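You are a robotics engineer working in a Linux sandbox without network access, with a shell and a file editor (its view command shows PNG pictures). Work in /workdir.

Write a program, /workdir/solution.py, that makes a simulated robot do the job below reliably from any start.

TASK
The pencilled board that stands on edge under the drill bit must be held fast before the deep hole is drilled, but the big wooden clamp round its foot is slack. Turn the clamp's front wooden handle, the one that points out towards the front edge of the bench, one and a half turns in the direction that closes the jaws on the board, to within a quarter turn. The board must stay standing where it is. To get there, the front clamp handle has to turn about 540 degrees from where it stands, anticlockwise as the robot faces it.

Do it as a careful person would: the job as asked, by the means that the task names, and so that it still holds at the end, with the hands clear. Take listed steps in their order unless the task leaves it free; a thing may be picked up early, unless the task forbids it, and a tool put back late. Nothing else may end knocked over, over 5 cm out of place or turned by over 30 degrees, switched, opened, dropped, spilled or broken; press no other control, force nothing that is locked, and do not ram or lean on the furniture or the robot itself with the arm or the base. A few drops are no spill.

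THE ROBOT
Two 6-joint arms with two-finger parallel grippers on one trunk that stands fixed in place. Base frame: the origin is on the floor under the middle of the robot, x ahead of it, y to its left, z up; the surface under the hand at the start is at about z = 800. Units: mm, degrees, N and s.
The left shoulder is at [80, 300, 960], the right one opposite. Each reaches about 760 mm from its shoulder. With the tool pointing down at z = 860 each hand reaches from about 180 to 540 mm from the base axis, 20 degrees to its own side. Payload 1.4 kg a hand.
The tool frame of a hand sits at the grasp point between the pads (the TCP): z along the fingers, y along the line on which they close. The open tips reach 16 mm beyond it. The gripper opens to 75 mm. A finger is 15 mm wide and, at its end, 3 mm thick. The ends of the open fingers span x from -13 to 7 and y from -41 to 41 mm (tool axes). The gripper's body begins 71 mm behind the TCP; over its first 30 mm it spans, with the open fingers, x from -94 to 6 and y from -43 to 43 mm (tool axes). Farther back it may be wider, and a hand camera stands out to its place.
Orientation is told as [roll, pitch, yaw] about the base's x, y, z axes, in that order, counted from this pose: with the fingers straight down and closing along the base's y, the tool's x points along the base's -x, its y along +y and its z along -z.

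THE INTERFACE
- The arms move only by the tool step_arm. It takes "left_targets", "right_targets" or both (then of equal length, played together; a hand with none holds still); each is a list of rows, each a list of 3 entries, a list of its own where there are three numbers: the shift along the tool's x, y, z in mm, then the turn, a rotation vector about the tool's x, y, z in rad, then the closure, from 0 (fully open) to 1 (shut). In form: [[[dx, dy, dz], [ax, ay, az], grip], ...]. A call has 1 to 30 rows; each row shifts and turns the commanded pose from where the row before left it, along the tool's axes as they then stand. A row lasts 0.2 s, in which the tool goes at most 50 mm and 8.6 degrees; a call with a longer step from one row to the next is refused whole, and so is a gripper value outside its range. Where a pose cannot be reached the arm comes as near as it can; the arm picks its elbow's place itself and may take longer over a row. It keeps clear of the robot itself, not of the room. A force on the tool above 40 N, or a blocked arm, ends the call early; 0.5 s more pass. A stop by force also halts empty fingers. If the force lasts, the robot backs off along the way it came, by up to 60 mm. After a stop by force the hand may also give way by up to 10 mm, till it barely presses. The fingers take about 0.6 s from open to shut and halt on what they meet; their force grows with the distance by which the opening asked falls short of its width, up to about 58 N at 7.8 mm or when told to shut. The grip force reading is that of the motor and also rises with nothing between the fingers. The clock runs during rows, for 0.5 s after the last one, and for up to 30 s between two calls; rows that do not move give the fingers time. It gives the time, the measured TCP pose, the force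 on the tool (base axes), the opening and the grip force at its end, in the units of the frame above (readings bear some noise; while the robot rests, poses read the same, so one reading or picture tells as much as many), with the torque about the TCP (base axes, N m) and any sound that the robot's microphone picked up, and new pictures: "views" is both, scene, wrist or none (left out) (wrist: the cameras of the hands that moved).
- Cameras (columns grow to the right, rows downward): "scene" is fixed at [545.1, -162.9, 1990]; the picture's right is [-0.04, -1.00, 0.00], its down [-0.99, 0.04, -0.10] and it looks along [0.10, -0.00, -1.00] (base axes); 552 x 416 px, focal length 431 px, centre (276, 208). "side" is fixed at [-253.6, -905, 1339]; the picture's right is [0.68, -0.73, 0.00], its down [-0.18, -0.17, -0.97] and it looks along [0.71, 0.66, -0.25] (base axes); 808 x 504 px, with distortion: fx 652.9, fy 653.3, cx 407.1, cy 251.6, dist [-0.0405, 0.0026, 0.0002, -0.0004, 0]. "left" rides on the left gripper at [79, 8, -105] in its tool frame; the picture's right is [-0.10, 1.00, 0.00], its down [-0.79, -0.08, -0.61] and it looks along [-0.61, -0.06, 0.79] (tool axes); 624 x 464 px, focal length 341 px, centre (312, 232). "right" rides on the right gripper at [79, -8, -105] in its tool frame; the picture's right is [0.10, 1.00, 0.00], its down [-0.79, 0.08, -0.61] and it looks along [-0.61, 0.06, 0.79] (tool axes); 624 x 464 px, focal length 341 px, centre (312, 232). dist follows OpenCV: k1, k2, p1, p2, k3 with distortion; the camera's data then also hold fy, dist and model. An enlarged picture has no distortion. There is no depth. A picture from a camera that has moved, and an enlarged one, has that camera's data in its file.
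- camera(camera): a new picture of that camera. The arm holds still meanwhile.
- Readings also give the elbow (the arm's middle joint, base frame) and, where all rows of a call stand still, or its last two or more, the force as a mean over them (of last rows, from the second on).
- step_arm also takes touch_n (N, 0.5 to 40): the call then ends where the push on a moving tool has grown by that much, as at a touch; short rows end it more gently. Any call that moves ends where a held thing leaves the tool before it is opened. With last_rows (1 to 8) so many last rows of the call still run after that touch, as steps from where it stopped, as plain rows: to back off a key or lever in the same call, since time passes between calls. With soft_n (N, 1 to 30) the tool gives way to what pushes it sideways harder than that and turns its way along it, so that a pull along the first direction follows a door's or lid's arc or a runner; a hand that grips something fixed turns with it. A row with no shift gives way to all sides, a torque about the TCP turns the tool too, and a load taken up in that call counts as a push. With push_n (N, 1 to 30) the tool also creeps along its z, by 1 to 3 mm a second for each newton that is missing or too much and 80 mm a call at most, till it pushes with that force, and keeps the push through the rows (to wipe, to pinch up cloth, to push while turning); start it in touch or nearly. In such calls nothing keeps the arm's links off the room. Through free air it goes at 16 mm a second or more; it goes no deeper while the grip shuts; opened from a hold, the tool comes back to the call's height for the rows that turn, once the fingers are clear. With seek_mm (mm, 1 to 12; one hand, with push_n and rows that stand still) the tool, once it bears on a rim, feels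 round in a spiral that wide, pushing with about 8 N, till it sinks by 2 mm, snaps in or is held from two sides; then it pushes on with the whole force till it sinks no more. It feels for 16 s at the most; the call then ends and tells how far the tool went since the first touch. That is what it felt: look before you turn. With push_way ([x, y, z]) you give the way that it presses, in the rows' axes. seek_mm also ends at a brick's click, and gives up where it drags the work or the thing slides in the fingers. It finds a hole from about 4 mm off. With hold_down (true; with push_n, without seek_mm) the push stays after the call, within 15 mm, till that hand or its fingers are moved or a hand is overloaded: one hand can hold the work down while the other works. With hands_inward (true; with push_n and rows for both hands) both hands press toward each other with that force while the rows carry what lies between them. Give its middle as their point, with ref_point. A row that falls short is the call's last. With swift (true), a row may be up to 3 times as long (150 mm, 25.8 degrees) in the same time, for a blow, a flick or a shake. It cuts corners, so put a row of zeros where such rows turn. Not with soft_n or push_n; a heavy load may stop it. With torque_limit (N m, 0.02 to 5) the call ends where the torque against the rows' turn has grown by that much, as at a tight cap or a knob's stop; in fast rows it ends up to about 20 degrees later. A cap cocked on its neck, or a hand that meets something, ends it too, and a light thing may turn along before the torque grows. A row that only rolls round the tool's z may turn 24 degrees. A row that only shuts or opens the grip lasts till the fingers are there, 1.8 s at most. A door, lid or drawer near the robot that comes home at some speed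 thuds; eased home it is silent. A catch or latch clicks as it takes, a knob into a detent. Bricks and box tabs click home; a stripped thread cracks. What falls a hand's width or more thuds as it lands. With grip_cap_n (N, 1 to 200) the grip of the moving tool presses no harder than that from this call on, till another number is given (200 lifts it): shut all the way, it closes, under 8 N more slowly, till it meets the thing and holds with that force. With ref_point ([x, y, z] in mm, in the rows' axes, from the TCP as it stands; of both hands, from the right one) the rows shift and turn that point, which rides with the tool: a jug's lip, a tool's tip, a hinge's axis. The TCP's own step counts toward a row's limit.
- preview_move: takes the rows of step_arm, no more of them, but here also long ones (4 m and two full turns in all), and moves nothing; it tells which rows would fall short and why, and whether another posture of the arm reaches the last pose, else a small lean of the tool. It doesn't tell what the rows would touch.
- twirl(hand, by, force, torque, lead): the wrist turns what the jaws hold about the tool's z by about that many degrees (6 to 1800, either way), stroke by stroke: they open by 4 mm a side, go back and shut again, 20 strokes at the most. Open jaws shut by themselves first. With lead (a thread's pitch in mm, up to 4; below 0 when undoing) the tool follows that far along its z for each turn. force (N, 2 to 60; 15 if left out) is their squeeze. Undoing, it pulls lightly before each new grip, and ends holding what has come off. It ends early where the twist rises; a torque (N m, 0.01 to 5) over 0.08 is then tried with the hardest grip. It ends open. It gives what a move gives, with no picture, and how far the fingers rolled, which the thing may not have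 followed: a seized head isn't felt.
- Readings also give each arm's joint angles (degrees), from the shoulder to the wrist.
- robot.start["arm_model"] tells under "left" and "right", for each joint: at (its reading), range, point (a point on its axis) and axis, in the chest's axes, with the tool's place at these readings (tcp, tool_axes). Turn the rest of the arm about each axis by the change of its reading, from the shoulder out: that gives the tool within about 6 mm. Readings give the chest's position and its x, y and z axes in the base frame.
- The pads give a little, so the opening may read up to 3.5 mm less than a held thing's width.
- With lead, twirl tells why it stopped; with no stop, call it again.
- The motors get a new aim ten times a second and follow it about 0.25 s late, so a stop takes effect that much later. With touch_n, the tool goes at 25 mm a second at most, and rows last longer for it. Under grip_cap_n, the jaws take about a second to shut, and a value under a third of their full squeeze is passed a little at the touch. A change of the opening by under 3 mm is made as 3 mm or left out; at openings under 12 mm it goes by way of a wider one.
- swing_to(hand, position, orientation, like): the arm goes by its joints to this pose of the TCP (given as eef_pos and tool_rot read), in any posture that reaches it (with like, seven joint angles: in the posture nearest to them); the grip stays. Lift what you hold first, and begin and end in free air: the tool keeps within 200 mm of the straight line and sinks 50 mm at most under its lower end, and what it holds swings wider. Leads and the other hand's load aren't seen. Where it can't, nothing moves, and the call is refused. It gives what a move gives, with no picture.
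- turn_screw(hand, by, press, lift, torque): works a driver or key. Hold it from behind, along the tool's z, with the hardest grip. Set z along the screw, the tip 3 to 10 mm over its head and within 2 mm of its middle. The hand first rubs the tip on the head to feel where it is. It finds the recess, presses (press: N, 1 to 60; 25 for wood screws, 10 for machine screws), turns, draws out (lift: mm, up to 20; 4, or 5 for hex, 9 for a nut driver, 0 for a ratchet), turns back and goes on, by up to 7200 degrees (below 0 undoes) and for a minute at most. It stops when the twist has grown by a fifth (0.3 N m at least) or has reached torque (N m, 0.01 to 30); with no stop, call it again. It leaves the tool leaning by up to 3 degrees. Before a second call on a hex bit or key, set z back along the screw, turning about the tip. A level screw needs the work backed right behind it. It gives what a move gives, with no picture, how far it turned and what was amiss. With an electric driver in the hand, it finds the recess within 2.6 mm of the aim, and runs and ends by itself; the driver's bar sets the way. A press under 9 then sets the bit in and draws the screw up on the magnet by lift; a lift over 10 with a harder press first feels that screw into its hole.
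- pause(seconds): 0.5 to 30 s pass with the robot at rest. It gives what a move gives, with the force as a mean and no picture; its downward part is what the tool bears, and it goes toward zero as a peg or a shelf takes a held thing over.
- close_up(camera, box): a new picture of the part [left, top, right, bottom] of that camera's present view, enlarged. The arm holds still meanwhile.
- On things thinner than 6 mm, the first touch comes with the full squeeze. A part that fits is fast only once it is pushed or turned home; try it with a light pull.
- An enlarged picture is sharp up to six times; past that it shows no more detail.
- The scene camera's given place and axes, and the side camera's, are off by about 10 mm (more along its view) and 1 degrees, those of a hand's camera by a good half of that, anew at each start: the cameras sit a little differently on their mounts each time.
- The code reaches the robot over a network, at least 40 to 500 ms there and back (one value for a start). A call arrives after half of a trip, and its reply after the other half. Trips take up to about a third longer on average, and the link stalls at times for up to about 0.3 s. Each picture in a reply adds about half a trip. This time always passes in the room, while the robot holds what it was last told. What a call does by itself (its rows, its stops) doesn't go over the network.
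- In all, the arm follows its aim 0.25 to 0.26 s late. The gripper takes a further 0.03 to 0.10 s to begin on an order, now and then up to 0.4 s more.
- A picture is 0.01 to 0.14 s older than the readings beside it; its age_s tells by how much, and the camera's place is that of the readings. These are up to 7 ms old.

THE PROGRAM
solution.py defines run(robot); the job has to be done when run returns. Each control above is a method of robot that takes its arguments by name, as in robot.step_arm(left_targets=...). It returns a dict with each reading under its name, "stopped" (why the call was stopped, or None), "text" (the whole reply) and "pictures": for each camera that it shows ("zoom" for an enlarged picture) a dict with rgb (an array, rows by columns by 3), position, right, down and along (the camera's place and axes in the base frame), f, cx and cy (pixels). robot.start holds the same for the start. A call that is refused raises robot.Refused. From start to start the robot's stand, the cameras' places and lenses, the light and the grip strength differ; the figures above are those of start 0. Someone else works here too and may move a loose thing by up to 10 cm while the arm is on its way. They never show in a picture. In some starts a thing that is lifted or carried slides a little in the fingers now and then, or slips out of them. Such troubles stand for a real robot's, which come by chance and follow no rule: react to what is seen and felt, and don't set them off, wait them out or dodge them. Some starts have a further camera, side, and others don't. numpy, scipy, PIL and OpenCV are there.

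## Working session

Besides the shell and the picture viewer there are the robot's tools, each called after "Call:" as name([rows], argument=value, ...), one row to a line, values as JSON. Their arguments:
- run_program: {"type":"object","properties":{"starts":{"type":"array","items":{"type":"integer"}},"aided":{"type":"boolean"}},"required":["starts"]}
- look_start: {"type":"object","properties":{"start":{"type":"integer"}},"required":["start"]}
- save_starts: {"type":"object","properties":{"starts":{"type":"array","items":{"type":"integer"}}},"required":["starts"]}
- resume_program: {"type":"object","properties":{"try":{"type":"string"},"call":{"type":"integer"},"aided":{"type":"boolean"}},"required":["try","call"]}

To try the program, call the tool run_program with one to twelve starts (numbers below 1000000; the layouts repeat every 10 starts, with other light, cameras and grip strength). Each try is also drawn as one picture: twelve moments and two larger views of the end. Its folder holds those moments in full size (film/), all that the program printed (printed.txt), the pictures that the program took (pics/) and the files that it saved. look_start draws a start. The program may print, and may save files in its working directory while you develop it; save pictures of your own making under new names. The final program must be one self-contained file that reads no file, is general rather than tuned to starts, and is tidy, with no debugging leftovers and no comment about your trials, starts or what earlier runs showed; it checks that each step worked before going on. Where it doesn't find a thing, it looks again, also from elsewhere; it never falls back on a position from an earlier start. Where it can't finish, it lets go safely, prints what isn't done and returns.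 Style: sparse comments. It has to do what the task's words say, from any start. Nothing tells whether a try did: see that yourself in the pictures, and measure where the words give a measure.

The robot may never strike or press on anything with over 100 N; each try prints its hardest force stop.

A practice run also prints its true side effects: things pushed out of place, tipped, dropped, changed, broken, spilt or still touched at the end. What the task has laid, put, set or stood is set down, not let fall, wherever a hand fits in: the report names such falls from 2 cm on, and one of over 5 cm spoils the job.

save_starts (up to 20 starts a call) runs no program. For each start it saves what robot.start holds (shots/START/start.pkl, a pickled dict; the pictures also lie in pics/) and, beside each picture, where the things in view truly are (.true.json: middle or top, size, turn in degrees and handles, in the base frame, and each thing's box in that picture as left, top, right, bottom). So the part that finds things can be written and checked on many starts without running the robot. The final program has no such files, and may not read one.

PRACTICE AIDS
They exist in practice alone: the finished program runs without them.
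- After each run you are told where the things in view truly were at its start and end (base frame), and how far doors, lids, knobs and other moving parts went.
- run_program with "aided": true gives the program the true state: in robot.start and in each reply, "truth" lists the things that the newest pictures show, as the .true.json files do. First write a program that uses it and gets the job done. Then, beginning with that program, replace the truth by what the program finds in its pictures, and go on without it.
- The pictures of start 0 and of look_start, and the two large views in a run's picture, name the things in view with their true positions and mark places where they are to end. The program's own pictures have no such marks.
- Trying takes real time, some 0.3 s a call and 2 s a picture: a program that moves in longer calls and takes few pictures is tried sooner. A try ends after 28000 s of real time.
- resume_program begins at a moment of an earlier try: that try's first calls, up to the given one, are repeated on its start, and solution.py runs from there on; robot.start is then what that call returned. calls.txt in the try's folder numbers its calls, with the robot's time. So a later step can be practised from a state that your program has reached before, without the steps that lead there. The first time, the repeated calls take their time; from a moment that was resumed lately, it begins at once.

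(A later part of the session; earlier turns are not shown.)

View /workdir/runs/012_start877/film.png

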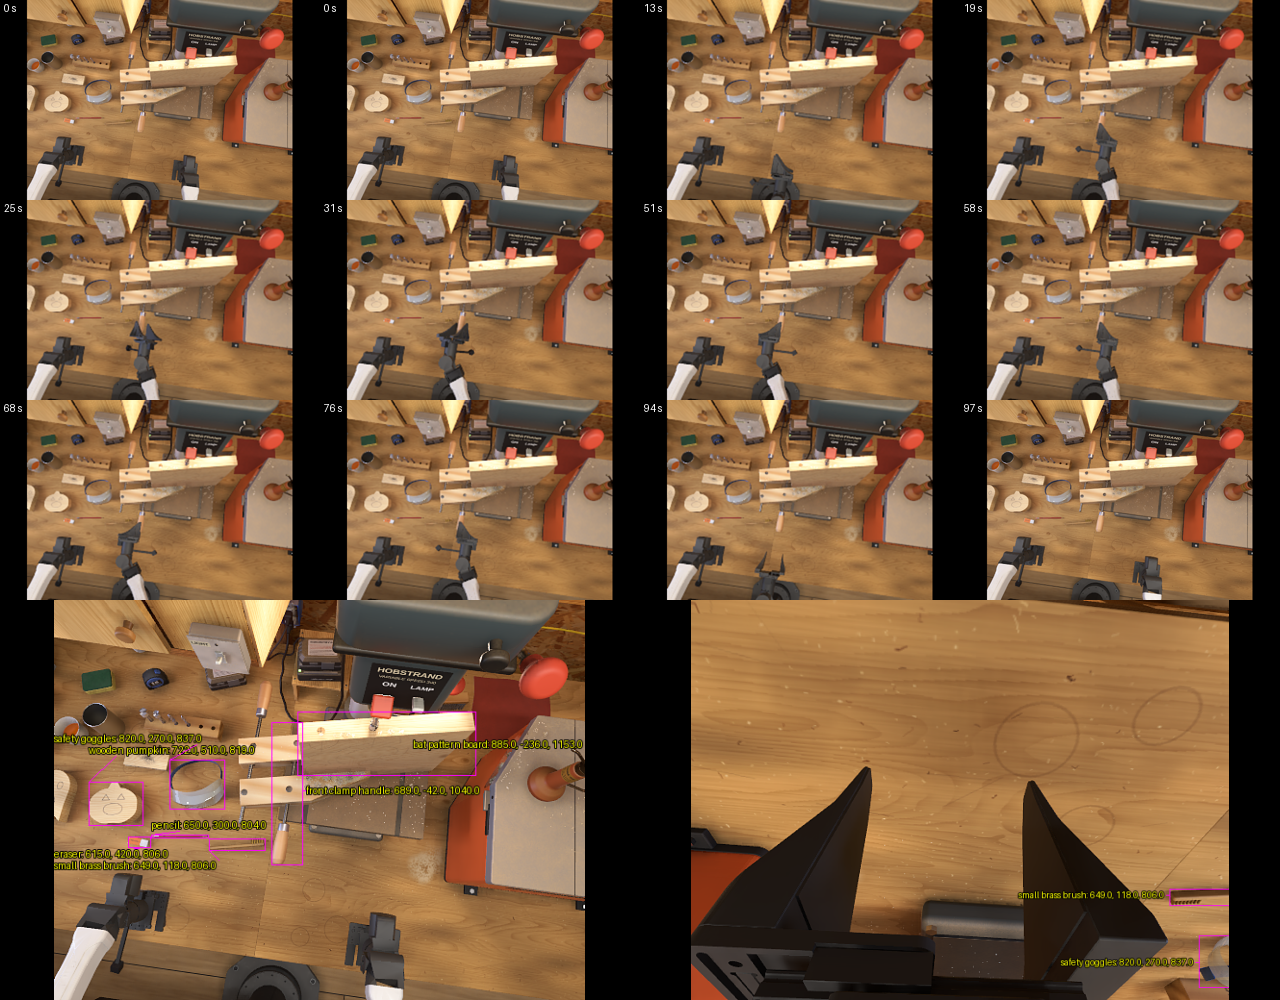

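Call:
run_program(starts=[40310,51721,62832,73943,84054,95165,106276,217387,328498,439509,750614,961727])

```text
start 40310: the program ran to its end; ended at 86 s after 53 calls; force stops 0; side effects: none; picture: runs/013_start40310/film.png
truly, at the start (base frame, mm): front clamp handle middle [637.0, 2.0, 1040.0], turned to 540.0 degrees (shut -288.0, open 3600.0); bat pattern board middle [835.0, -187.0, 1153.0], turned -77.0 degrees; pencil middle [600.0, 350.0, 804.0], turned -82.0 degrees; eraser middle [565.0, 470.0, 806.0], turned -95.0 degrees; small brass brush middle [599.0, 168.0, 806.0], turned -78.0 degrees; sanding drawer middle [498.0, 387.0, 658.0], slid to 0.0 (shut 0.0, open 360.0); safety goggles middle [770.0, 320.0, 837.0], turned -70.0 degrees; wooden pumpkin middle [672.0, 560.0, 819.0], turned -80.0 degrees; wood shavings middle [749.0, -93.0, 1064.0], turned -86.0 degrees; wood shavings middle [769.0, -119.0, 1064.0], turned -72.0 degrees
truly, at the end (base frame, mm): front clamp handle middle [636.0, 2.0, 1040.0], turned to 1.3 degrees (shut -288.0, open 3600.0); bat pattern board middle [834.0, -187.0, 1153.0], turned -77.0 degrees; pencil middle [600.0, 350.0, 804.0], turned -82.0 degrees; eraser middle [565.0, 470.0, 806.0], turned -95.0 degrees; small brass brush middle [599.0, 168.0, 806.0], turned -78.0 degrees; sanding drawer middle [498.0, 387.0, 658.0], slid to 0.0 (shut 0.0, open 360.0); safety goggles middle [770.0, 320.0, 837.0], turned -70.0 degrees; wooden pumpkin middle [672.0, 560.0, 819.0], turned -80.0 degrees; wood shavings middle [755.0, -93.0, 1064.0], turned -86.0 degrees; wood shavings middle [775.0, -118.0, 1064.0], turned -71.0 degrees; wood shavings middle [788.0, -143.0, 1065.0], turned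 -72.0 degrees; wood shavings middle [799.0, -169.0, 1065.0], turned -85.0 degrees; wood shavings middle [755.0, -66.0, 1065.0], turned -71.0 degrees; wood shavings middle [746.0, -42.0, 1064.0], turned -85.0 degrees
truly, parts that move: front clamp handle turns from -288 (shut) to 3600 (open) degrees: 540 at the start, 1.3 to 540.1 on the way, 1.3 at the end; sanding drawer slides from 0 (shut) to 360 (open) mm: 0 at the start, 0 to 0 on the way, 0 at the end; handscrew jaw slides from -4 (shut) to 50 (open) mm: 7.5 at the start, 0 to 7.5 on the way, 0 at the end
The handle is turned by 539 degrees.

start 51721: the program ran to its end; ended at 116 s after 56 calls; force stops 0; side effects: none; picture: runs/013_start51721/film.png
truly, at the start (base frame, mm): front clamp handle middle [687.0, -48.0, 1040.0], turned to 540.0 degrees (shut -288.0, open 3600.0); bat pattern board middle [885.0, -237.0, 1153.0], turned -77.0 degrees; eraser middle [615.0, 420.0, 806.0], turned -95.0 degrees; pencil middle [650.0, 300.0, 804.0], turned -82.0 degrees; clamp drawer middle [548.0, -316.0, 658.0], slid to 0.0 (shut 0.0, open 360.0); sanding drawer middle [548.0, 337.0, 658.0], slid to 0.0 (shut 0.0, open 360.0); small brass brush middle [649.0, 118.0, 806.0], turned -78.0 degrees; wooden pumpkin middle [722.0, 510.0, 819.0], turned -80.0 degrees; safety goggles middle [820.0, 270.0, 837.0], turned -70.0 degrees
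truly, at the end (base frame, mm): front clamp handle middle [687.0, -48.0, 1040.0], turned to 2.8 degrees (shut -288.0, open 3600.0); bat pattern board middle [885.0, -237.0, 1153.0], turned -77.0 degrees; eraser middle [615.0, 420.0, 806.0], turned -95.0 degrees; pencil middle [650.0, 300.0, 804.0], turned -82.0 degrees; sanding drawer middle [548.0, 337.0, 658.0], slid to 0.0 (shut 0.0, open 360.0); clamp drawer middle [548.0, -316.0, 658.0], slid to 0.0 (shut 0.0, open 360.0); small brass brush middle [649.0, 118.0, 806.0], turned -78.0 degrees; wooden pumpkin middle [722.0, 510.0, 819.0], turned -80.0 degrees; safety goggles middle [820.0, 270.0, 837.0], turned -70.0 degrees
truly, parts that move: front clamp handle turns from -288 (shut) to 3600 (open) degrees: 540 at the start, 2.8 to 540.1 on the way, 2.8 at the end; clamp drawer slides from 0 (shut) to 360 (open) mm: 0 at the start, 0 to 0 on the way, 0 at the end; sanding drawer slides from 0 (shut) to 360 (open) mm: 0 at the start, 0 to 0 on the way, 0 at the end; handscrew jaw slides from -4 (shut) to 50 (open) mm: 7.5 at the start, 0 to 7.5 on the way, 0 at the end; rear clamp handle turns from -288 (shut) to 3600 (open) degrees: 540 at the start, 540 to 540 on the way, 540 at the end
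The handle is turned by 539 degrees.

start 62832: the program ran to its end; ended at 85 s after 53 calls; force stops 0; side effects: none; picture: runs/013_start62832/film.png
truly, at the start (base frame, mm): front clamp handle middle [587.0, 2.0, 1040.0], turned to 540.0 degrees (shut -288.0, open 3600.0); bat pattern board middle [785.0, -187.0, 1153.0], turned -77.0 degrees; pencil middle [550.0, 350.0, 804.0], turned -82.0 degrees; eraser middle [515.0, 470.0, 806.0], turned -95.0 degrees; small brass brush middle [549.0, 168.0, 806.0], turned -78.0 degrees; safety goggles middle [720.0, 320.0, 837.0], turned -70.0 degrees; wooden pumpkin middle [622.0, 560.0, 819.0], turned -80.0 degrees; wood shavings middle [767.0, -280.0, 1011.0], turned -77.0 degrees; wood shavings middle [699.0, -93.0, 1064.0], turned -86.0 degrees; wood shavings middle [743.0, -170.0, 1065.0], turned -86.0 degrees; wood shavings middle [719.0, -119.0, 1064.0], turned -72.0 degrees; wood shavings middle [732.0, -143.0, 1065.0], turned -72.0 degrees; wood shavings middle [699.0, -67.0, 1065.0], turned -71.0 degrees; drill table top [750.0, -161.0, 1010.0], turned -90.0 degrees; wood shavings middle [722.0, -90.0, 1065.0], turned -69.0 degrees; wood shavings middle [690.0, -42.0, 1064.0], turned -86.0 degrees
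truly, at the end (base frame, mm): front clamp handle middle [586.0, 2.0, 1040.0], turned to 1.0 degrees (shut -288.0, open 3600.0); bat pattern board middle [784.0, -187.0, 1153.0], turned -77.0 degrees; pencil middle [550.0, 350.0, 804.0], turned -82.0 degrees; eraser middle [515.0, 470.0, 806.0], turned -95.0 degrees; small brass brush middle [549.0, 168.0, 806.0], turned -78.0 degrees; safety goggles middle [720.0, 320.0, 837.0], turned -70.0 degrees; wooden pumpkin middle [622.0, 560.0, 819.0], turned -80.0 degrees; wood shavings middle [767.0, -280.0, 1011.0], turned -78.0 degrees; wood shavings middle [706.0, -93.0, 1064.0], turned -86.0 degrees; wood shavings middle [726.0, -118.0, 1064.0], turned -71.0 degrees; wood shavings middle [750.0, -169.0, 1065.0], turned -85.0 degrees; wood shavings middle [739.0, -143.0, 1065.0], turned -72.0 degrees; drill table top [750.0, -161.0, 1010.0], turned -90.0 degrees; wood shavings middle [706.0, -67.0, 1065.0], turned -71.0 degrees; wood shavings middle [729.0, -90.0, 1065.0], turned -69.0 degrees; wood shavings middle [696.0, -42.0, 1064.0], turned -85.0 degrees
truly, parts that move: front clamp handle turns from -288 (shut) to 3600 (open) degrees: 540 at the start, 1 to 540 on the way, 1 at the end; handscrew jaw slides from -4 (shut) to 50 (open) mm: 7.5 at the start, 0 to 7.5 on the way, 0 at the end; rear clamp handle turns from -288 (shut) to 3600 (open) degrees: 540 at the start, 1 to 540 on the way, 1 at the end
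The handle is turned by 539 degrees.

start 73943: the program ran to its end; ended at 86 s after 50 calls; force stops 0; side effects: none; picture: runs/013_start73943/film.png
truly, at the start (base frame, mm): front clamp handle middle [637.0, 2.0, 1040.0], turned to 540.0 degrees (shut -288.0, open 3600.0); bat pattern board middle [835.0, -187.0, 1153.0], turned -77.0 degrees; pencil middle [600.0, 350.0, 804.0], turned -82.0 degrees; clamp drawer middle [498.0, -266.0, 658.0], slid to 0.0 (shut 0.0, open 360.0); eraser middle [565.0, 470.0, 806.0], turned -95.0 degrees; small brass brush middle [599.0, 168.0, 806.0], turned -78.0 degrees; sanding drawer middle [498.0, 387.0, 658.0], slid to 0.0 (shut 0.0, open 360.0); safety goggles middle [770.0, 320.0, 837.0], turned -70.0 degrees; wooden pumpkin middle [672.0, 560.0, 819.0], turned -80.0 degrees; wood shavings middle [749.0, -93.0, 1064.0], turned -86.0 degrees
truly, at the end (base frame, mm): front clamp handle middle [635.0, 0.0, 1040.0], turned to 3.0 degrees (shut -288.0, open 3600.0); bat pattern board middle [834.0, -187.0, 1153.0], turned -77.0 degrees; clamp drawer middle [498.0, -266.0, 658.0], slid to 0.0 (shut 0.0, open 360.0); pencil middle [600.0, 350.0, 804.0], turned -82.0 degrees; eraser middle [565.0, 470.0, 806.0], turned -95.0 degrees; small brass brush middle [599.0, 168.0, 806.0], turned -78.0 degrees; sanding drawer middle [498.0, 387.0, 658.0], slid to 0.0 (shut 0.0, open 360.0); safety goggles middle [770.0, 320.0, 837.0], turned -70.0 degrees; wooden pumpkin middle [672.0, 560.0, 819.0], turned -80.0 degrees
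truly, parts that move: front clamp handle turns from -288 (shut) to 3600 (open) degrees: 540 at the start, 3 to 540.1 on the way, 3 at the end; clamp drawer slides from 0 (shut) to 360 (open) mm: 0 at the start, 0 to 0 on the way, 0 at the end; sanding drawer slides from 0 (shut) to 360 (open) mm: 0 at the start, 0 to 0 on the way, 0 at the end; handscrew jaw slides from -4 (shut) to 50 (open) mm: 7.5 at the start, 0 to 7.5 on the way, 0 at the end; rear clamp handle turns from -288 (shut) to 3600 (open) degrees: 540 at the start, 3 to 540.1 on the way, 3 at the end
The handle is turned by 539 degrees.

start 84054: the program ran to its end; ended at 83 s after 50 calls; force stops 0; side effects: none; picture: runs/013_start84054/film.png
truly, at the start (base frame, mm): front clamp handle middle [687.0, -48.0, 1040.0], turned to 540.0 degrees (shut -288.0, open 3600.0); bat pattern board middle [885.0, -237.0, 1153.0], turned -77.0 degrees; eraser middle [615.0, 420.0, 806.0], turned -95.0 degrees; pencil middle [650.0, 300.0, 804.0], turned -82.0 degrees; clamp drawer middle [548.0, -316.0, 658.0], slid to 0.0 (shut 0.0, open 360.0); sanding drawer middle [548.0, 337.0, 658.0], slid to 0.0 (shut 0.0, open 360.0); small brass brush middle [649.0, 118.0, 806.0], turned -78.0 degrees; wooden pumpkin middle [722.0, 510.0, 819.0], turned -80.0 degrees; safety goggles middle [820.0, 270.0, 837.0], turned -70.0 degrees
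truly, at the end (base frame, mm): front clamp handle middle [687.0, -47.0, 1040.0], turned to 0.0 degrees (shut -288.0, open 3600.0); bat pattern board middle [885.0, -237.0, 1153.0], turned -77.0 degrees; eraser middle [615.0, 420.0, 806.0], turned -95.0 degrees; pencil middle [650.0, 300.0, 804.0], turned -82.0 degrees; sanding drawer middle [548.0, 337.0, 658.0], slid to 0.0 (shut 0.0, open 360.0); clamp drawer middle [548.0, -316.0, 658.0], slid to 0.0 (shut 0.0, open 360.0); small brass brush middle [649.0, 118.0, 806.0], turned -78.0 degrees; wooden pumpkin middle [722.0, 510.0, 819.0], turned -80.0 degrees; safety goggles middle [820.0, 270.0, 837.0], turned -70.0 degrees
truly, parts that move: front clamp handle turns from -288 (shut) to 3600 (open) degrees: 540 at the start, 0 to 540.4 on the way, 0 at the end; clamp drawer slides from 0 (shut) to 360 (open) mm: 0 at the start, 0 to 0 on the way, 0 at the end; sanding drawer slides from 0 (shut) to 360 (open) mm: 0 at the start, 0 to 0 on the way, 0 at the end; handscrew jaw slides from -4 (shut) to 50 (open) mm: 7.5 at the start, 0 to 7.5 on the way, 0 at the end
The handle is turned by 540 degrees.

start 95165: the program ran to its end; ended at 95 s after 53 calls; force stops 0; side effects: none; picture: runs/013_start95165/film.png
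truly, at the start (base frame, mm): front clamp handle middle [587.0, 2.0, 1040.0], turned to 540.0 degrees (shut -288.0, open 3600.0); bat pattern board middle [785.0, -187.0, 1153.0], turned -77.0 degrees; pencil middle [550.0, 350.0, 804.0], turned -82.0 degrees; eraser middle [515.0, 470.0, 806.0], turned -95.0 degrees; small brass brush middle [549.0, 168.0, 806.0], turned -78.0 degrees; clamp drawer middle [448.0, -266.0, 658.0], slid to 0.0 (shut 0.0, open 360.0); safety goggles middle [720.0, 320.0, 837.0], turned -70.0 degrees; wooden pumpkin middle [622.0, 560.0, 819.0], turned -80.0 degrees; wood shavings middle [699.0, -93.0, 1064.0], turned -86.0 degrees; wood shavings middle [743.0, -170.0, 1065.0], turned -86.0 degrees; wood shavings middle [719.0, -119.0, 1064.0], turned -72.0 degrees; wood shavings middle [732.0, -143.0, 1065.0], turned -72.0 degrees; wood shavings middle [699.0, -67.0, 1065.0], turned -71.0 degrees; drill table top [750.0, -161.0, 1010.0], turned -90.0 degrees; wood shavings middle [722.0, -90.0, 1065.0], turned -69.0 degrees; wood shavings middle [690.0, -42.0, 1064.0], turned -86.0 degrees
truly, at the end (base frame, mm): front clamp handle middle [588.0, 5.0, 1040.0], turned to -0.5 degrees (shut -288.0, open 3600.0); bat pattern board middle [785.0, -187.0, 1153.0], turned -78.0 degrees; pencil middle [550.0, 350.0, 804.0], turned -82.0 degrees; eraser middle [515.0, 470.0, 806.0], turned -95.0 degrees; small brass brush middle [549.0, 168.0, 806.0], turned -78.0 degrees; clamp drawer middle [448.0, -266.0, 658.0], slid to 0.0 (shut 0.0, open 360.0); safety goggles middle [720.0, 320.0, 837.0], turned -70.0 degrees; wooden pumpkin middle [622.0, 560.0, 819.0], turned -80.0 degrees; wood shavings middle [707.0, -91.0, 1064.0], turned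 -87.0 degrees; wood shavings middle [726.0, -117.0, 1064.0], turned -72.0 degrees; wood shavings middle [750.0, -168.0, 1065.0], turned -86.0 degrees; wood shavings middle [739.0, -142.0, 1065.0], turned -73.0 degrees; wood shavings middle [707.0, -65.0, 1065.0], turned -71.0 degrees; wood shavings middle [729.0, -88.0, 1065.0], turned -69.0 degrees; drill table top [750.0, -161.0, 1010.0], turned -90.0 degrees; wood shavings middle [697.0, -40.0, 1064.0], turned -86.0 degrees
truly, parts that move: front clamp handle turns from -288 (shut) to 3600 (open) degrees: 540 at the start, -0.5 to 540 on the way, -0.5 at the end; clamp drawer slides from 0 (shut) to 360 (open) mm: 0 at the start, 0 to 0 on the way, 0 at the end; handscrew jaw slides from -4 (shut) to 50 (open) mm: 7.5 at the start, -0 to 7.5 on the way, -0 at the end
The handle is turned by 540 degrees.

start 106276: the program ran to its end; ended at 94 s after 53 calls; force stops 0; side effects: none; picture: runs/013_start106276/film.png
truly, at the start (base frame, mm): front clamp handle middle [637.0, 2.0, 1040.0], turned to 540.0 degrees (shut -288.0, open 3600.0); bat pattern board middle [835.0, -187.0, 1153.0], turned -77.0 degrees; pencil middle [600.0, 350.0, 804.0], turned -82.0 degrees; eraser middle [565.0, 470.0, 806.0], turned -95.0 degrees; small brass brush middle [599.0, 168.0, 806.0], turned -78.0 degrees; sanding drawer middle [498.0, 387.0, 658.0], slid to 0.0 (shut 0.0, open 360.0); safety goggles middle [770.0, 320.0, 837.0], turned -70.0 degrees; wooden pumpkin middle [672.0, 560.0, 819.0], turned -80.0 degrees; wood shavings middle [799.0, -304.0, 1013.0], turned -79.0 degrees; wood shavings middle [749.0, -93.0, 1064.0], turned -86.0 degrees
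truly, at the end (base frame, mm): front clamp handle middle [636.0, -2.0, 1040.0], turned to 2.3 degrees (shut -288.0, open 3600.0); bat pattern board middle [836.0, -187.0, 1153.0], turned -77.0 degrees; pencil middle [600.0, 350.0, 804.0], turned -82.0 degrees; eraser middle [565.0, 470.0, 806.0], turned -95.0 degrees; small brass brush middle [599.0, 168.0, 806.0], turned -78.0 degrees; sanding drawer middle [498.0, 387.0, 658.0], slid to 0.0 (shut 0.0, open 360.0); safety goggles middle [770.0, 320.0, 837.0], turned -70.0 degrees; wooden pumpkin middle [672.0, 560.0, 819.0], turned -80.0 degrees; wood shavings middle [799.0, -304.0, 1013.0], turned -79.0 degrees
truly, parts that move: front clamp handle turns from -288 (shut) to 3600 (open) degrees: 540 at the start, 2.3 to 540 on the way, 2.3 at the end; sanding drawer slides from 0 (shut) to 360 (open) mm: 0 at the start, 0 to 0 on the way, 0 at the end; handscrew jaw slides from -4 (shut) to 50 (open) mm: 7.5 at the start, 0 to 7.5 on the way, 0 at the end; rear clamp handle turns from -288 (shut) to 3600 (open) degrees: 540 at the start, 2.3 to 540 on the way, 2.3 at the end
The handle is turned by 539 degrees.

start 217387: the program ran to its end; ended at 85 s after 53 calls; force stops 0; side effects: none; picture: runs/013_start217387/film.png
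truly, at the start (base frame, mm): front clamp handle middle [687.0, -48.0, 1040.0], turned to 540.0 degrees (shut -288.0, open 3600.0); bat pattern board middle [885.0, -237.0, 1153.0], turned -77.0 degrees; eraser middle [615.0, 420.0, 806.0], turned -95.0 degrees; pencil middle [650.0, 300.0, 804.0], turned -82.0 degrees; clamp drawer middle [548.0, -316.0, 658.0], slid to 0.0 (shut 0.0, open 360.0); sanding drawer middle [548.0, 337.0, 658.0], slid to 0.0 (shut 0.0, open 360.0); small brass brush middle [649.0, 118.0, 806.0], turned -78.0 degrees; wooden pumpkin middle [722.0, 510.0, 819.0], turned -80.0 degrees; safety goggles middle [820.0, 270.0, 837.0], turned -70.0 degrees
truly, at the end (base frame, mm): front clamp handle middle [687.0, -46.0, 1040.0], turned to 1.8 degrees (shut -288.0, open 3600.0); bat pattern board middle [885.0, -237.0, 1153.0], turned -77.0 degrees; eraser middle [615.0, 420.0, 806.0], turned -95.0 degrees; pencil middle [650.0, 300.0, 804.0], turned -82.0 degrees; sanding drawer middle [548.0, 337.0, 658.0], slid to 0.0 (shut 0.0, open 360.0); small brass brush middle [649.0, 118.0, 806.0], turned -78.0 degrees; wooden pumpkin middle [722.0, 510.0, 819.0], turned -80.0 degrees; safety goggles middle [820.0, 270.0, 837.0], turned -70.0 degrees
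truly, parts that move: front clamp handle turns from -288 (shut) to 3600 (open) degrees: 540 at the start, 1.8 to 540.1 on the way, 1.8 at the end; clamp drawer slides from 0 (shut) to 360 (open) mm: 0 at the start, 0 to 0 on the way, 0 at the end; sanding drawer slides from 0 (shut) to 360 (open) mm: 0 at the start, 0 to 0 on the way, 0 at the end; handscrew jaw slides from -4 (shut) to 50 (open) mm: 7.5 at the start, 0 to 7.5 on the way, 0 at the end
The handle is turned by 540 degrees.

start 328498: the program ran to its end; ended at 86 s after 50 calls; force stops 0; side effects: none; picture: runs/013_start328498/film.png
truly, at the start (base frame, mm): front clamp handle middle [587.0, 2.0, 1040.0], turned to 540.0 degrees (shut -288.0, open 3600.0); bat pattern board middle [785.0, -187.0, 1153.0], turned -77.0 degrees; pencil middle [550.0, 350.0, 804.0], turned -82.0 degrees; eraser middle [515.0, 470.0, 806.0], turned -95.0 degrees; small brass brush middle [549.0, 168.0, 806.0], turned -78.0 degrees; sanding drawer middle [448.0, 387.0, 658.0], slid to 0.0 (shut 0.0, open 360.0); safety goggles middle [720.0, 320.0, 837.0], turned -70.0 degrees; wooden pumpkin middle [622.0, 560.0, 819.0], turned -80.0 degrees; wood shavings middle [699.0, -93.0, 1064.0], turned -86.0 degrees; wood shavings middle [719.0, -119.0, 1064.0], turned -72.0 degrees; wood shavings middle [743.0, -170.0, 1065.0], turned -86.0 degrees; wood shavings middle [732.0, -143.0, 1065.0], turned -72.0 degrees; wood shavings middle [699.0, -67.0, 1065.0], turned -71.0 degrees; wood shavings middle [722.0, -90.0, 1065.0], turned -69.0 degrees; wood shavings middle [690.0, -42.0, 1064.0], turned -86.0 degrees; handscrew jaw middle [687.0, -12.0, 1036.0], slid to 7.5 (shut -4.0, open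 50.0)
truly, at the end (base frame, mm): front clamp handle middle [586.0, 1.0, 1040.0], turned to 1.6 degrees (shut -288.0, open 3600.0); bat pattern board middle [785.0, -187.0, 1153.0], turned -77.0 degrees; pencil middle [550.0, 350.0, 804.0], turned -82.0 degrees; eraser middle [515.0, 470.0, 806.0], turned -95.0 degrees; small brass brush middle [549.0, 168.0, 806.0], turned -78.0 degrees; sanding drawer middle [448.0, 387.0, 658.0], slid to 0.0 (shut 0.0, open 360.0); safety goggles middle [720.0, 320.0, 837.0], turned -70.0 degrees; wooden pumpkin middle [622.0, 560.0, 819.0], turned -80.0 degrees; wood shavings middle [706.0, -94.0, 1064.0], turned -86.0 degrees; wood shavings middle [726.0, -119.0, 1064.0], turned -71.0 degrees; wood shavings middle [739.0, -144.0, 1065.0], turned -72.0 degrees; wood shavings middle [750.0, -170.0, 1065.0], turned -85.0 degrees; drill table top [750.0, -161.0, 1010.0], turned -90.0 degrees; wood shavings middle [706.0, -67.0, 1065.0], turned -71.0 degrees; wood shavings middle [729.0, -91.0, 1065.0], turned -68.0 degrees; wood shavings middle [696.0, -43.0, 1064.0], turned -85.0 degrees
truly, parts that move: front clamp handle turns from -288 (shut) to 3600 (open) degrees: 540 at the start, 1.6 to 540.1 on the way, 1.6 at the end; sanding drawer slides from 0 (shut) to 360 (open) mm: 0 at the start, 0 to 0 on the way, 0 at the end; handscrew jaw slides from -4 (shut) to 50 (open) mm: 7.5 at the start, 0 to 7.5 on the way, 0 at the end; rear clamp handle turns from -288 (shut) to 3600 (open) degrees: 540 at the start, 1.6 to 540.1 on the way, 1.6 at the end
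The handle is turned by 539 degrees.

start 439509: the program ran to its end; ended at 89 s after 53 calls; force stops 0; side effects: none; picture: runs/013_start439509/film.png
truly, at the start (base frame, mm): front clamp handle middle [637.0, 2.0, 1040.0], turned to 540.0 degrees (shut -288.0, open 3600.0); bat pattern board middle [835.0, -187.0, 1153.0], turned -77.0 degrees; pencil middle [600.0, 350.0, 804.0], turned -82.0 degrees; eraser middle [565.0, 470.0, 806.0], turned -95.0 degrees; small brass brush middle [599.0, 168.0, 806.0], turned -78.0 degrees; sanding drawer middle [498.0, 387.0, 658.0], slid to 0.0 (shut 0.0, open 360.0); safety goggles middle [770.0, 320.0, 837.0], turned -70.0 degrees; wooden pumpkin middle [672.0, 560.0, 819.0], turned -80.0 degrees; wood shavings middle [799.0, -304.0, 1013.0], turned -79.0 degrees; wood shavings middle [749.0, -93.0, 1064.0], turned -86.0 degrees
truly, at the end (base frame, mm): front clamp handle middle [635.0, 1.0, 1040.0], turned to 0.3 degrees (shut -288.0, open 3600.0); bat pattern board middle [834.0, -186.0, 1153.0], turned -77.0 degrees; pencil middle [600.0, 350.0, 804.0], turned -82.0 degrees; small brass brush middle [599.0, 168.0, 806.0], turned -78.0 degrees; sanding drawer middle [498.0, 387.0, 658.0], slid to 0.0 (shut 0.0, open 360.0); safety goggles middle [770.0, 320.0, 837.0], turned -70.0 degrees; wooden pumpkin middle [672.0, 560.0, 819.0], turned -80.0 degrees; wood shavings middle [799.0, -304.0, 1013.0], turned -79.0 degrees
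truly, parts that move: front clamp handle turns from -288 (shut) to 3600 (open) degrees: 540 at the start, 0.3 to 540 on the way, 0.3 at the end; sanding drawer slides from 0 (shut) to 360 (open) mm: 0 at the start, 0 to 0 on the way, 0 at the end; handscrew jaw slides from -4 (shut) to 50 (open) mm: 7.5 at the start, 0 to 7.5 on the way, 0 at the end; rear clamp handle turns from -288 (shut) to 3600 (open) degrees: 540 at the start, 0.5 to 540 on the way, 0.5 at the end
The handle is turned by 539 degrees.

start 750614: the program ran to its end; ended at 84 s after 50 calls; force stops 0; side effects: none; picture: runs/013_start750614/film.png
truly, at the start (base frame, mm): front clamp handle middle [687.0, -48.0, 1040.0], turned to 540.0 degrees (shut -288.0, open 3600.0); bat pattern board middle [885.0, -237.0, 1153.0], turned -77.0 degrees; eraser middle [615.0, 420.0, 806.0], turned -95.0 degrees; pencil middle [650.0, 300.0, 804.0], turned -82.0 degrees; clamp drawer middle [548.0, -316.0, 658.0], slid to 0.0 (shut 0.0, open 360.0); sanding drawer middle [548.0, 337.0, 658.0], slid to 0.0 (shut 0.0, open 360.0); small brass brush middle [649.0, 118.0, 806.0], turned -78.0 degrees; wooden pumpkin middle [722.0, 510.0, 819.0], turned -80.0 degrees; safety goggles middle [820.0, 270.0, 837.0], turned -70.0 degrees
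truly, at the end (base frame, mm): front clamp handle middle [687.0, -46.0, 1040.0], turned to -1.4 degrees (shut -288.0, open 3600.0); bat pattern board middle [885.0, -237.0, 1153.0], turned -77.0 degrees; eraser middle [615.0, 420.0, 806.0], turned -95.0 degrees; pencil middle [650.0, 300.0, 804.0], turned -82.0 degrees; sanding drawer middle [548.0, 337.0, 658.0], slid to 0.0 (shut 0.0, open 360.0); clamp drawer middle [548.0, -316.0, 658.0], slid to 0.0 (shut 0.0, open 360.0); small brass brush middle [649.0, 118.0, 806.0], turned -78.0 degrees; wooden pumpkin middle [722.0, 510.0, 819.0], turned -80.0 degrees; safety goggles middle [820.0, 270.0, 837.0], turned -70.0 degrees
truly, parts that move: front clamp handle turns from -288 (shut) to 3600 (open) degrees: 540 at the start, -1.4 to 540 on the way, -1.4 at the end; clamp drawer slides from 0 (shut) to 360 (open) mm: 0 at the start, 0 to 0 on the way, 0 at the end; sanding drawer slides from 0 (shut) to 360 (open) mm: 0 at the start, 0 to 0 on the way, 0 at the end; handscrew jaw slides from -4 (shut) to 50 (open) mm: 7.5 at the start, -0 to 7.5 on the way, -0 at the end; rear clamp handle turns from -288 (shut) to 3600 (open) degrees: 540 at the start, 540 to 540 on the way, 540 at the end
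The handle is turned by 540 degrees.

start 961727: the program ran to its end; ended at 94 s after 53 calls; force stops 0; side effects: none; picture: runs/013_start961727/film.png
truly, at the start (base frame, mm): front clamp handle middle [687.0, -48.0, 1040.0], turned to 540.0 degrees (shut -288.0, open 3600.0); bat pattern board middle [885.0, -237.0, 1153.0], turned -77.0 degrees; eraser middle [615.0, 420.0, 806.0], turned -95.0 degrees; pencil middle [650.0, 300.0, 804.0], turned -82.0 degrees; clamp drawer middle [548.0, -316.0, 658.0], slid to 0.0 (shut 0.0, open 360.0); sanding drawer middle [548.0, 337.0, 658.0], slid to 0.0 (shut 0.0, open 360.0); small brass brush middle [649.0, 118.0, 806.0], turned -78.0 degrees; wooden pumpkin middle [722.0, 510.0, 819.0], turned -80.0 degrees; safety goggles middle [820.0, 270.0, 837.0], turned -70.0 degrees
truly, at the end (base frame, mm): front clamp handle middle [686.0, -47.0, 1040.0], turned to 1.3 degrees (shut -288.0, open 3600.0); bat pattern board middle [885.0, -237.0, 1153.0], turned -77.0 degrees; eraser middle [615.0, 420.0, 806.0], turned -95.0 degrees; pencil middle [650.0, 300.0, 804.0], turned -82.0 degrees; sanding drawer middle [548.0, 337.0, 658.0], slid to 0.0 (shut 0.0, open 360.0); small brass brush middle [649.0, 118.0, 806.0], turned -78.0 degrees; clamp drawer middle [548.0, -316.0, 658.0], slid to 0.0 (shut 0.0, open 360.0); wooden pumpkin middle [722.0, 510.0, 819.0], turned -80.0 degrees; safety goggles middle [820.0, 270.0, 837.0], turned -70.0 degrees
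truly, parts that move: front clamp handle turns from -288 (shut) to 3600 (open) degrees: 540 at the start, 1.3 to 540 on the way, 1.3 at the end; clamp drawer slides from 0 (shut) to 360 (open) mm: 0 at the start, 0 to 0 on the way, 0 at the end; sanding drawer slides from 0 (shut) to 360 (open) mm: 0 at the start, 0 to 0 on the way, 0 at the end; handscrew jaw slides from -4 (shut) to 50 (open) mm: 7.5 at the start, 0 to 7.5 on the way, 0 at the end; rear clamp handle turns from -288 (shut) to 3600 (open) degrees: 540 at the start, 1.4 to 540 on the way, 1.4 at the end
The handle is turned by 540 degrees.
```

```bash
cd /workdir && cmp solution.py runs/013_start961727/solution.py && cmp solution.py runs/012_start100/solution.py && echo same; grep -nE "pickle|truth|[^._a-z]open\(|imwrite|import os|print\(" solution.py; wc -l solution.py; cat runs/01[23]_start*/printed.txt | sort | uniq -c
```

```text
same
435:    def open(self):
625:            print(f"Broke off: {trouble}.")
630:            print(f"Not done: the hand could not draw back all the way, as {trouble}.")
635:        print(f"The handle is turned by {job.turned:.0f} degrees.")
637:        print(f"Not done: the handle is turned by {job.turned:.0f} of {GOAL:.0f} degrees.")
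637 solution.py
      1 The handle is turned by 538 degrees.
     16 The handle is turned by 539 degrees.
      7 The handle is turned by 540 degrees.
```

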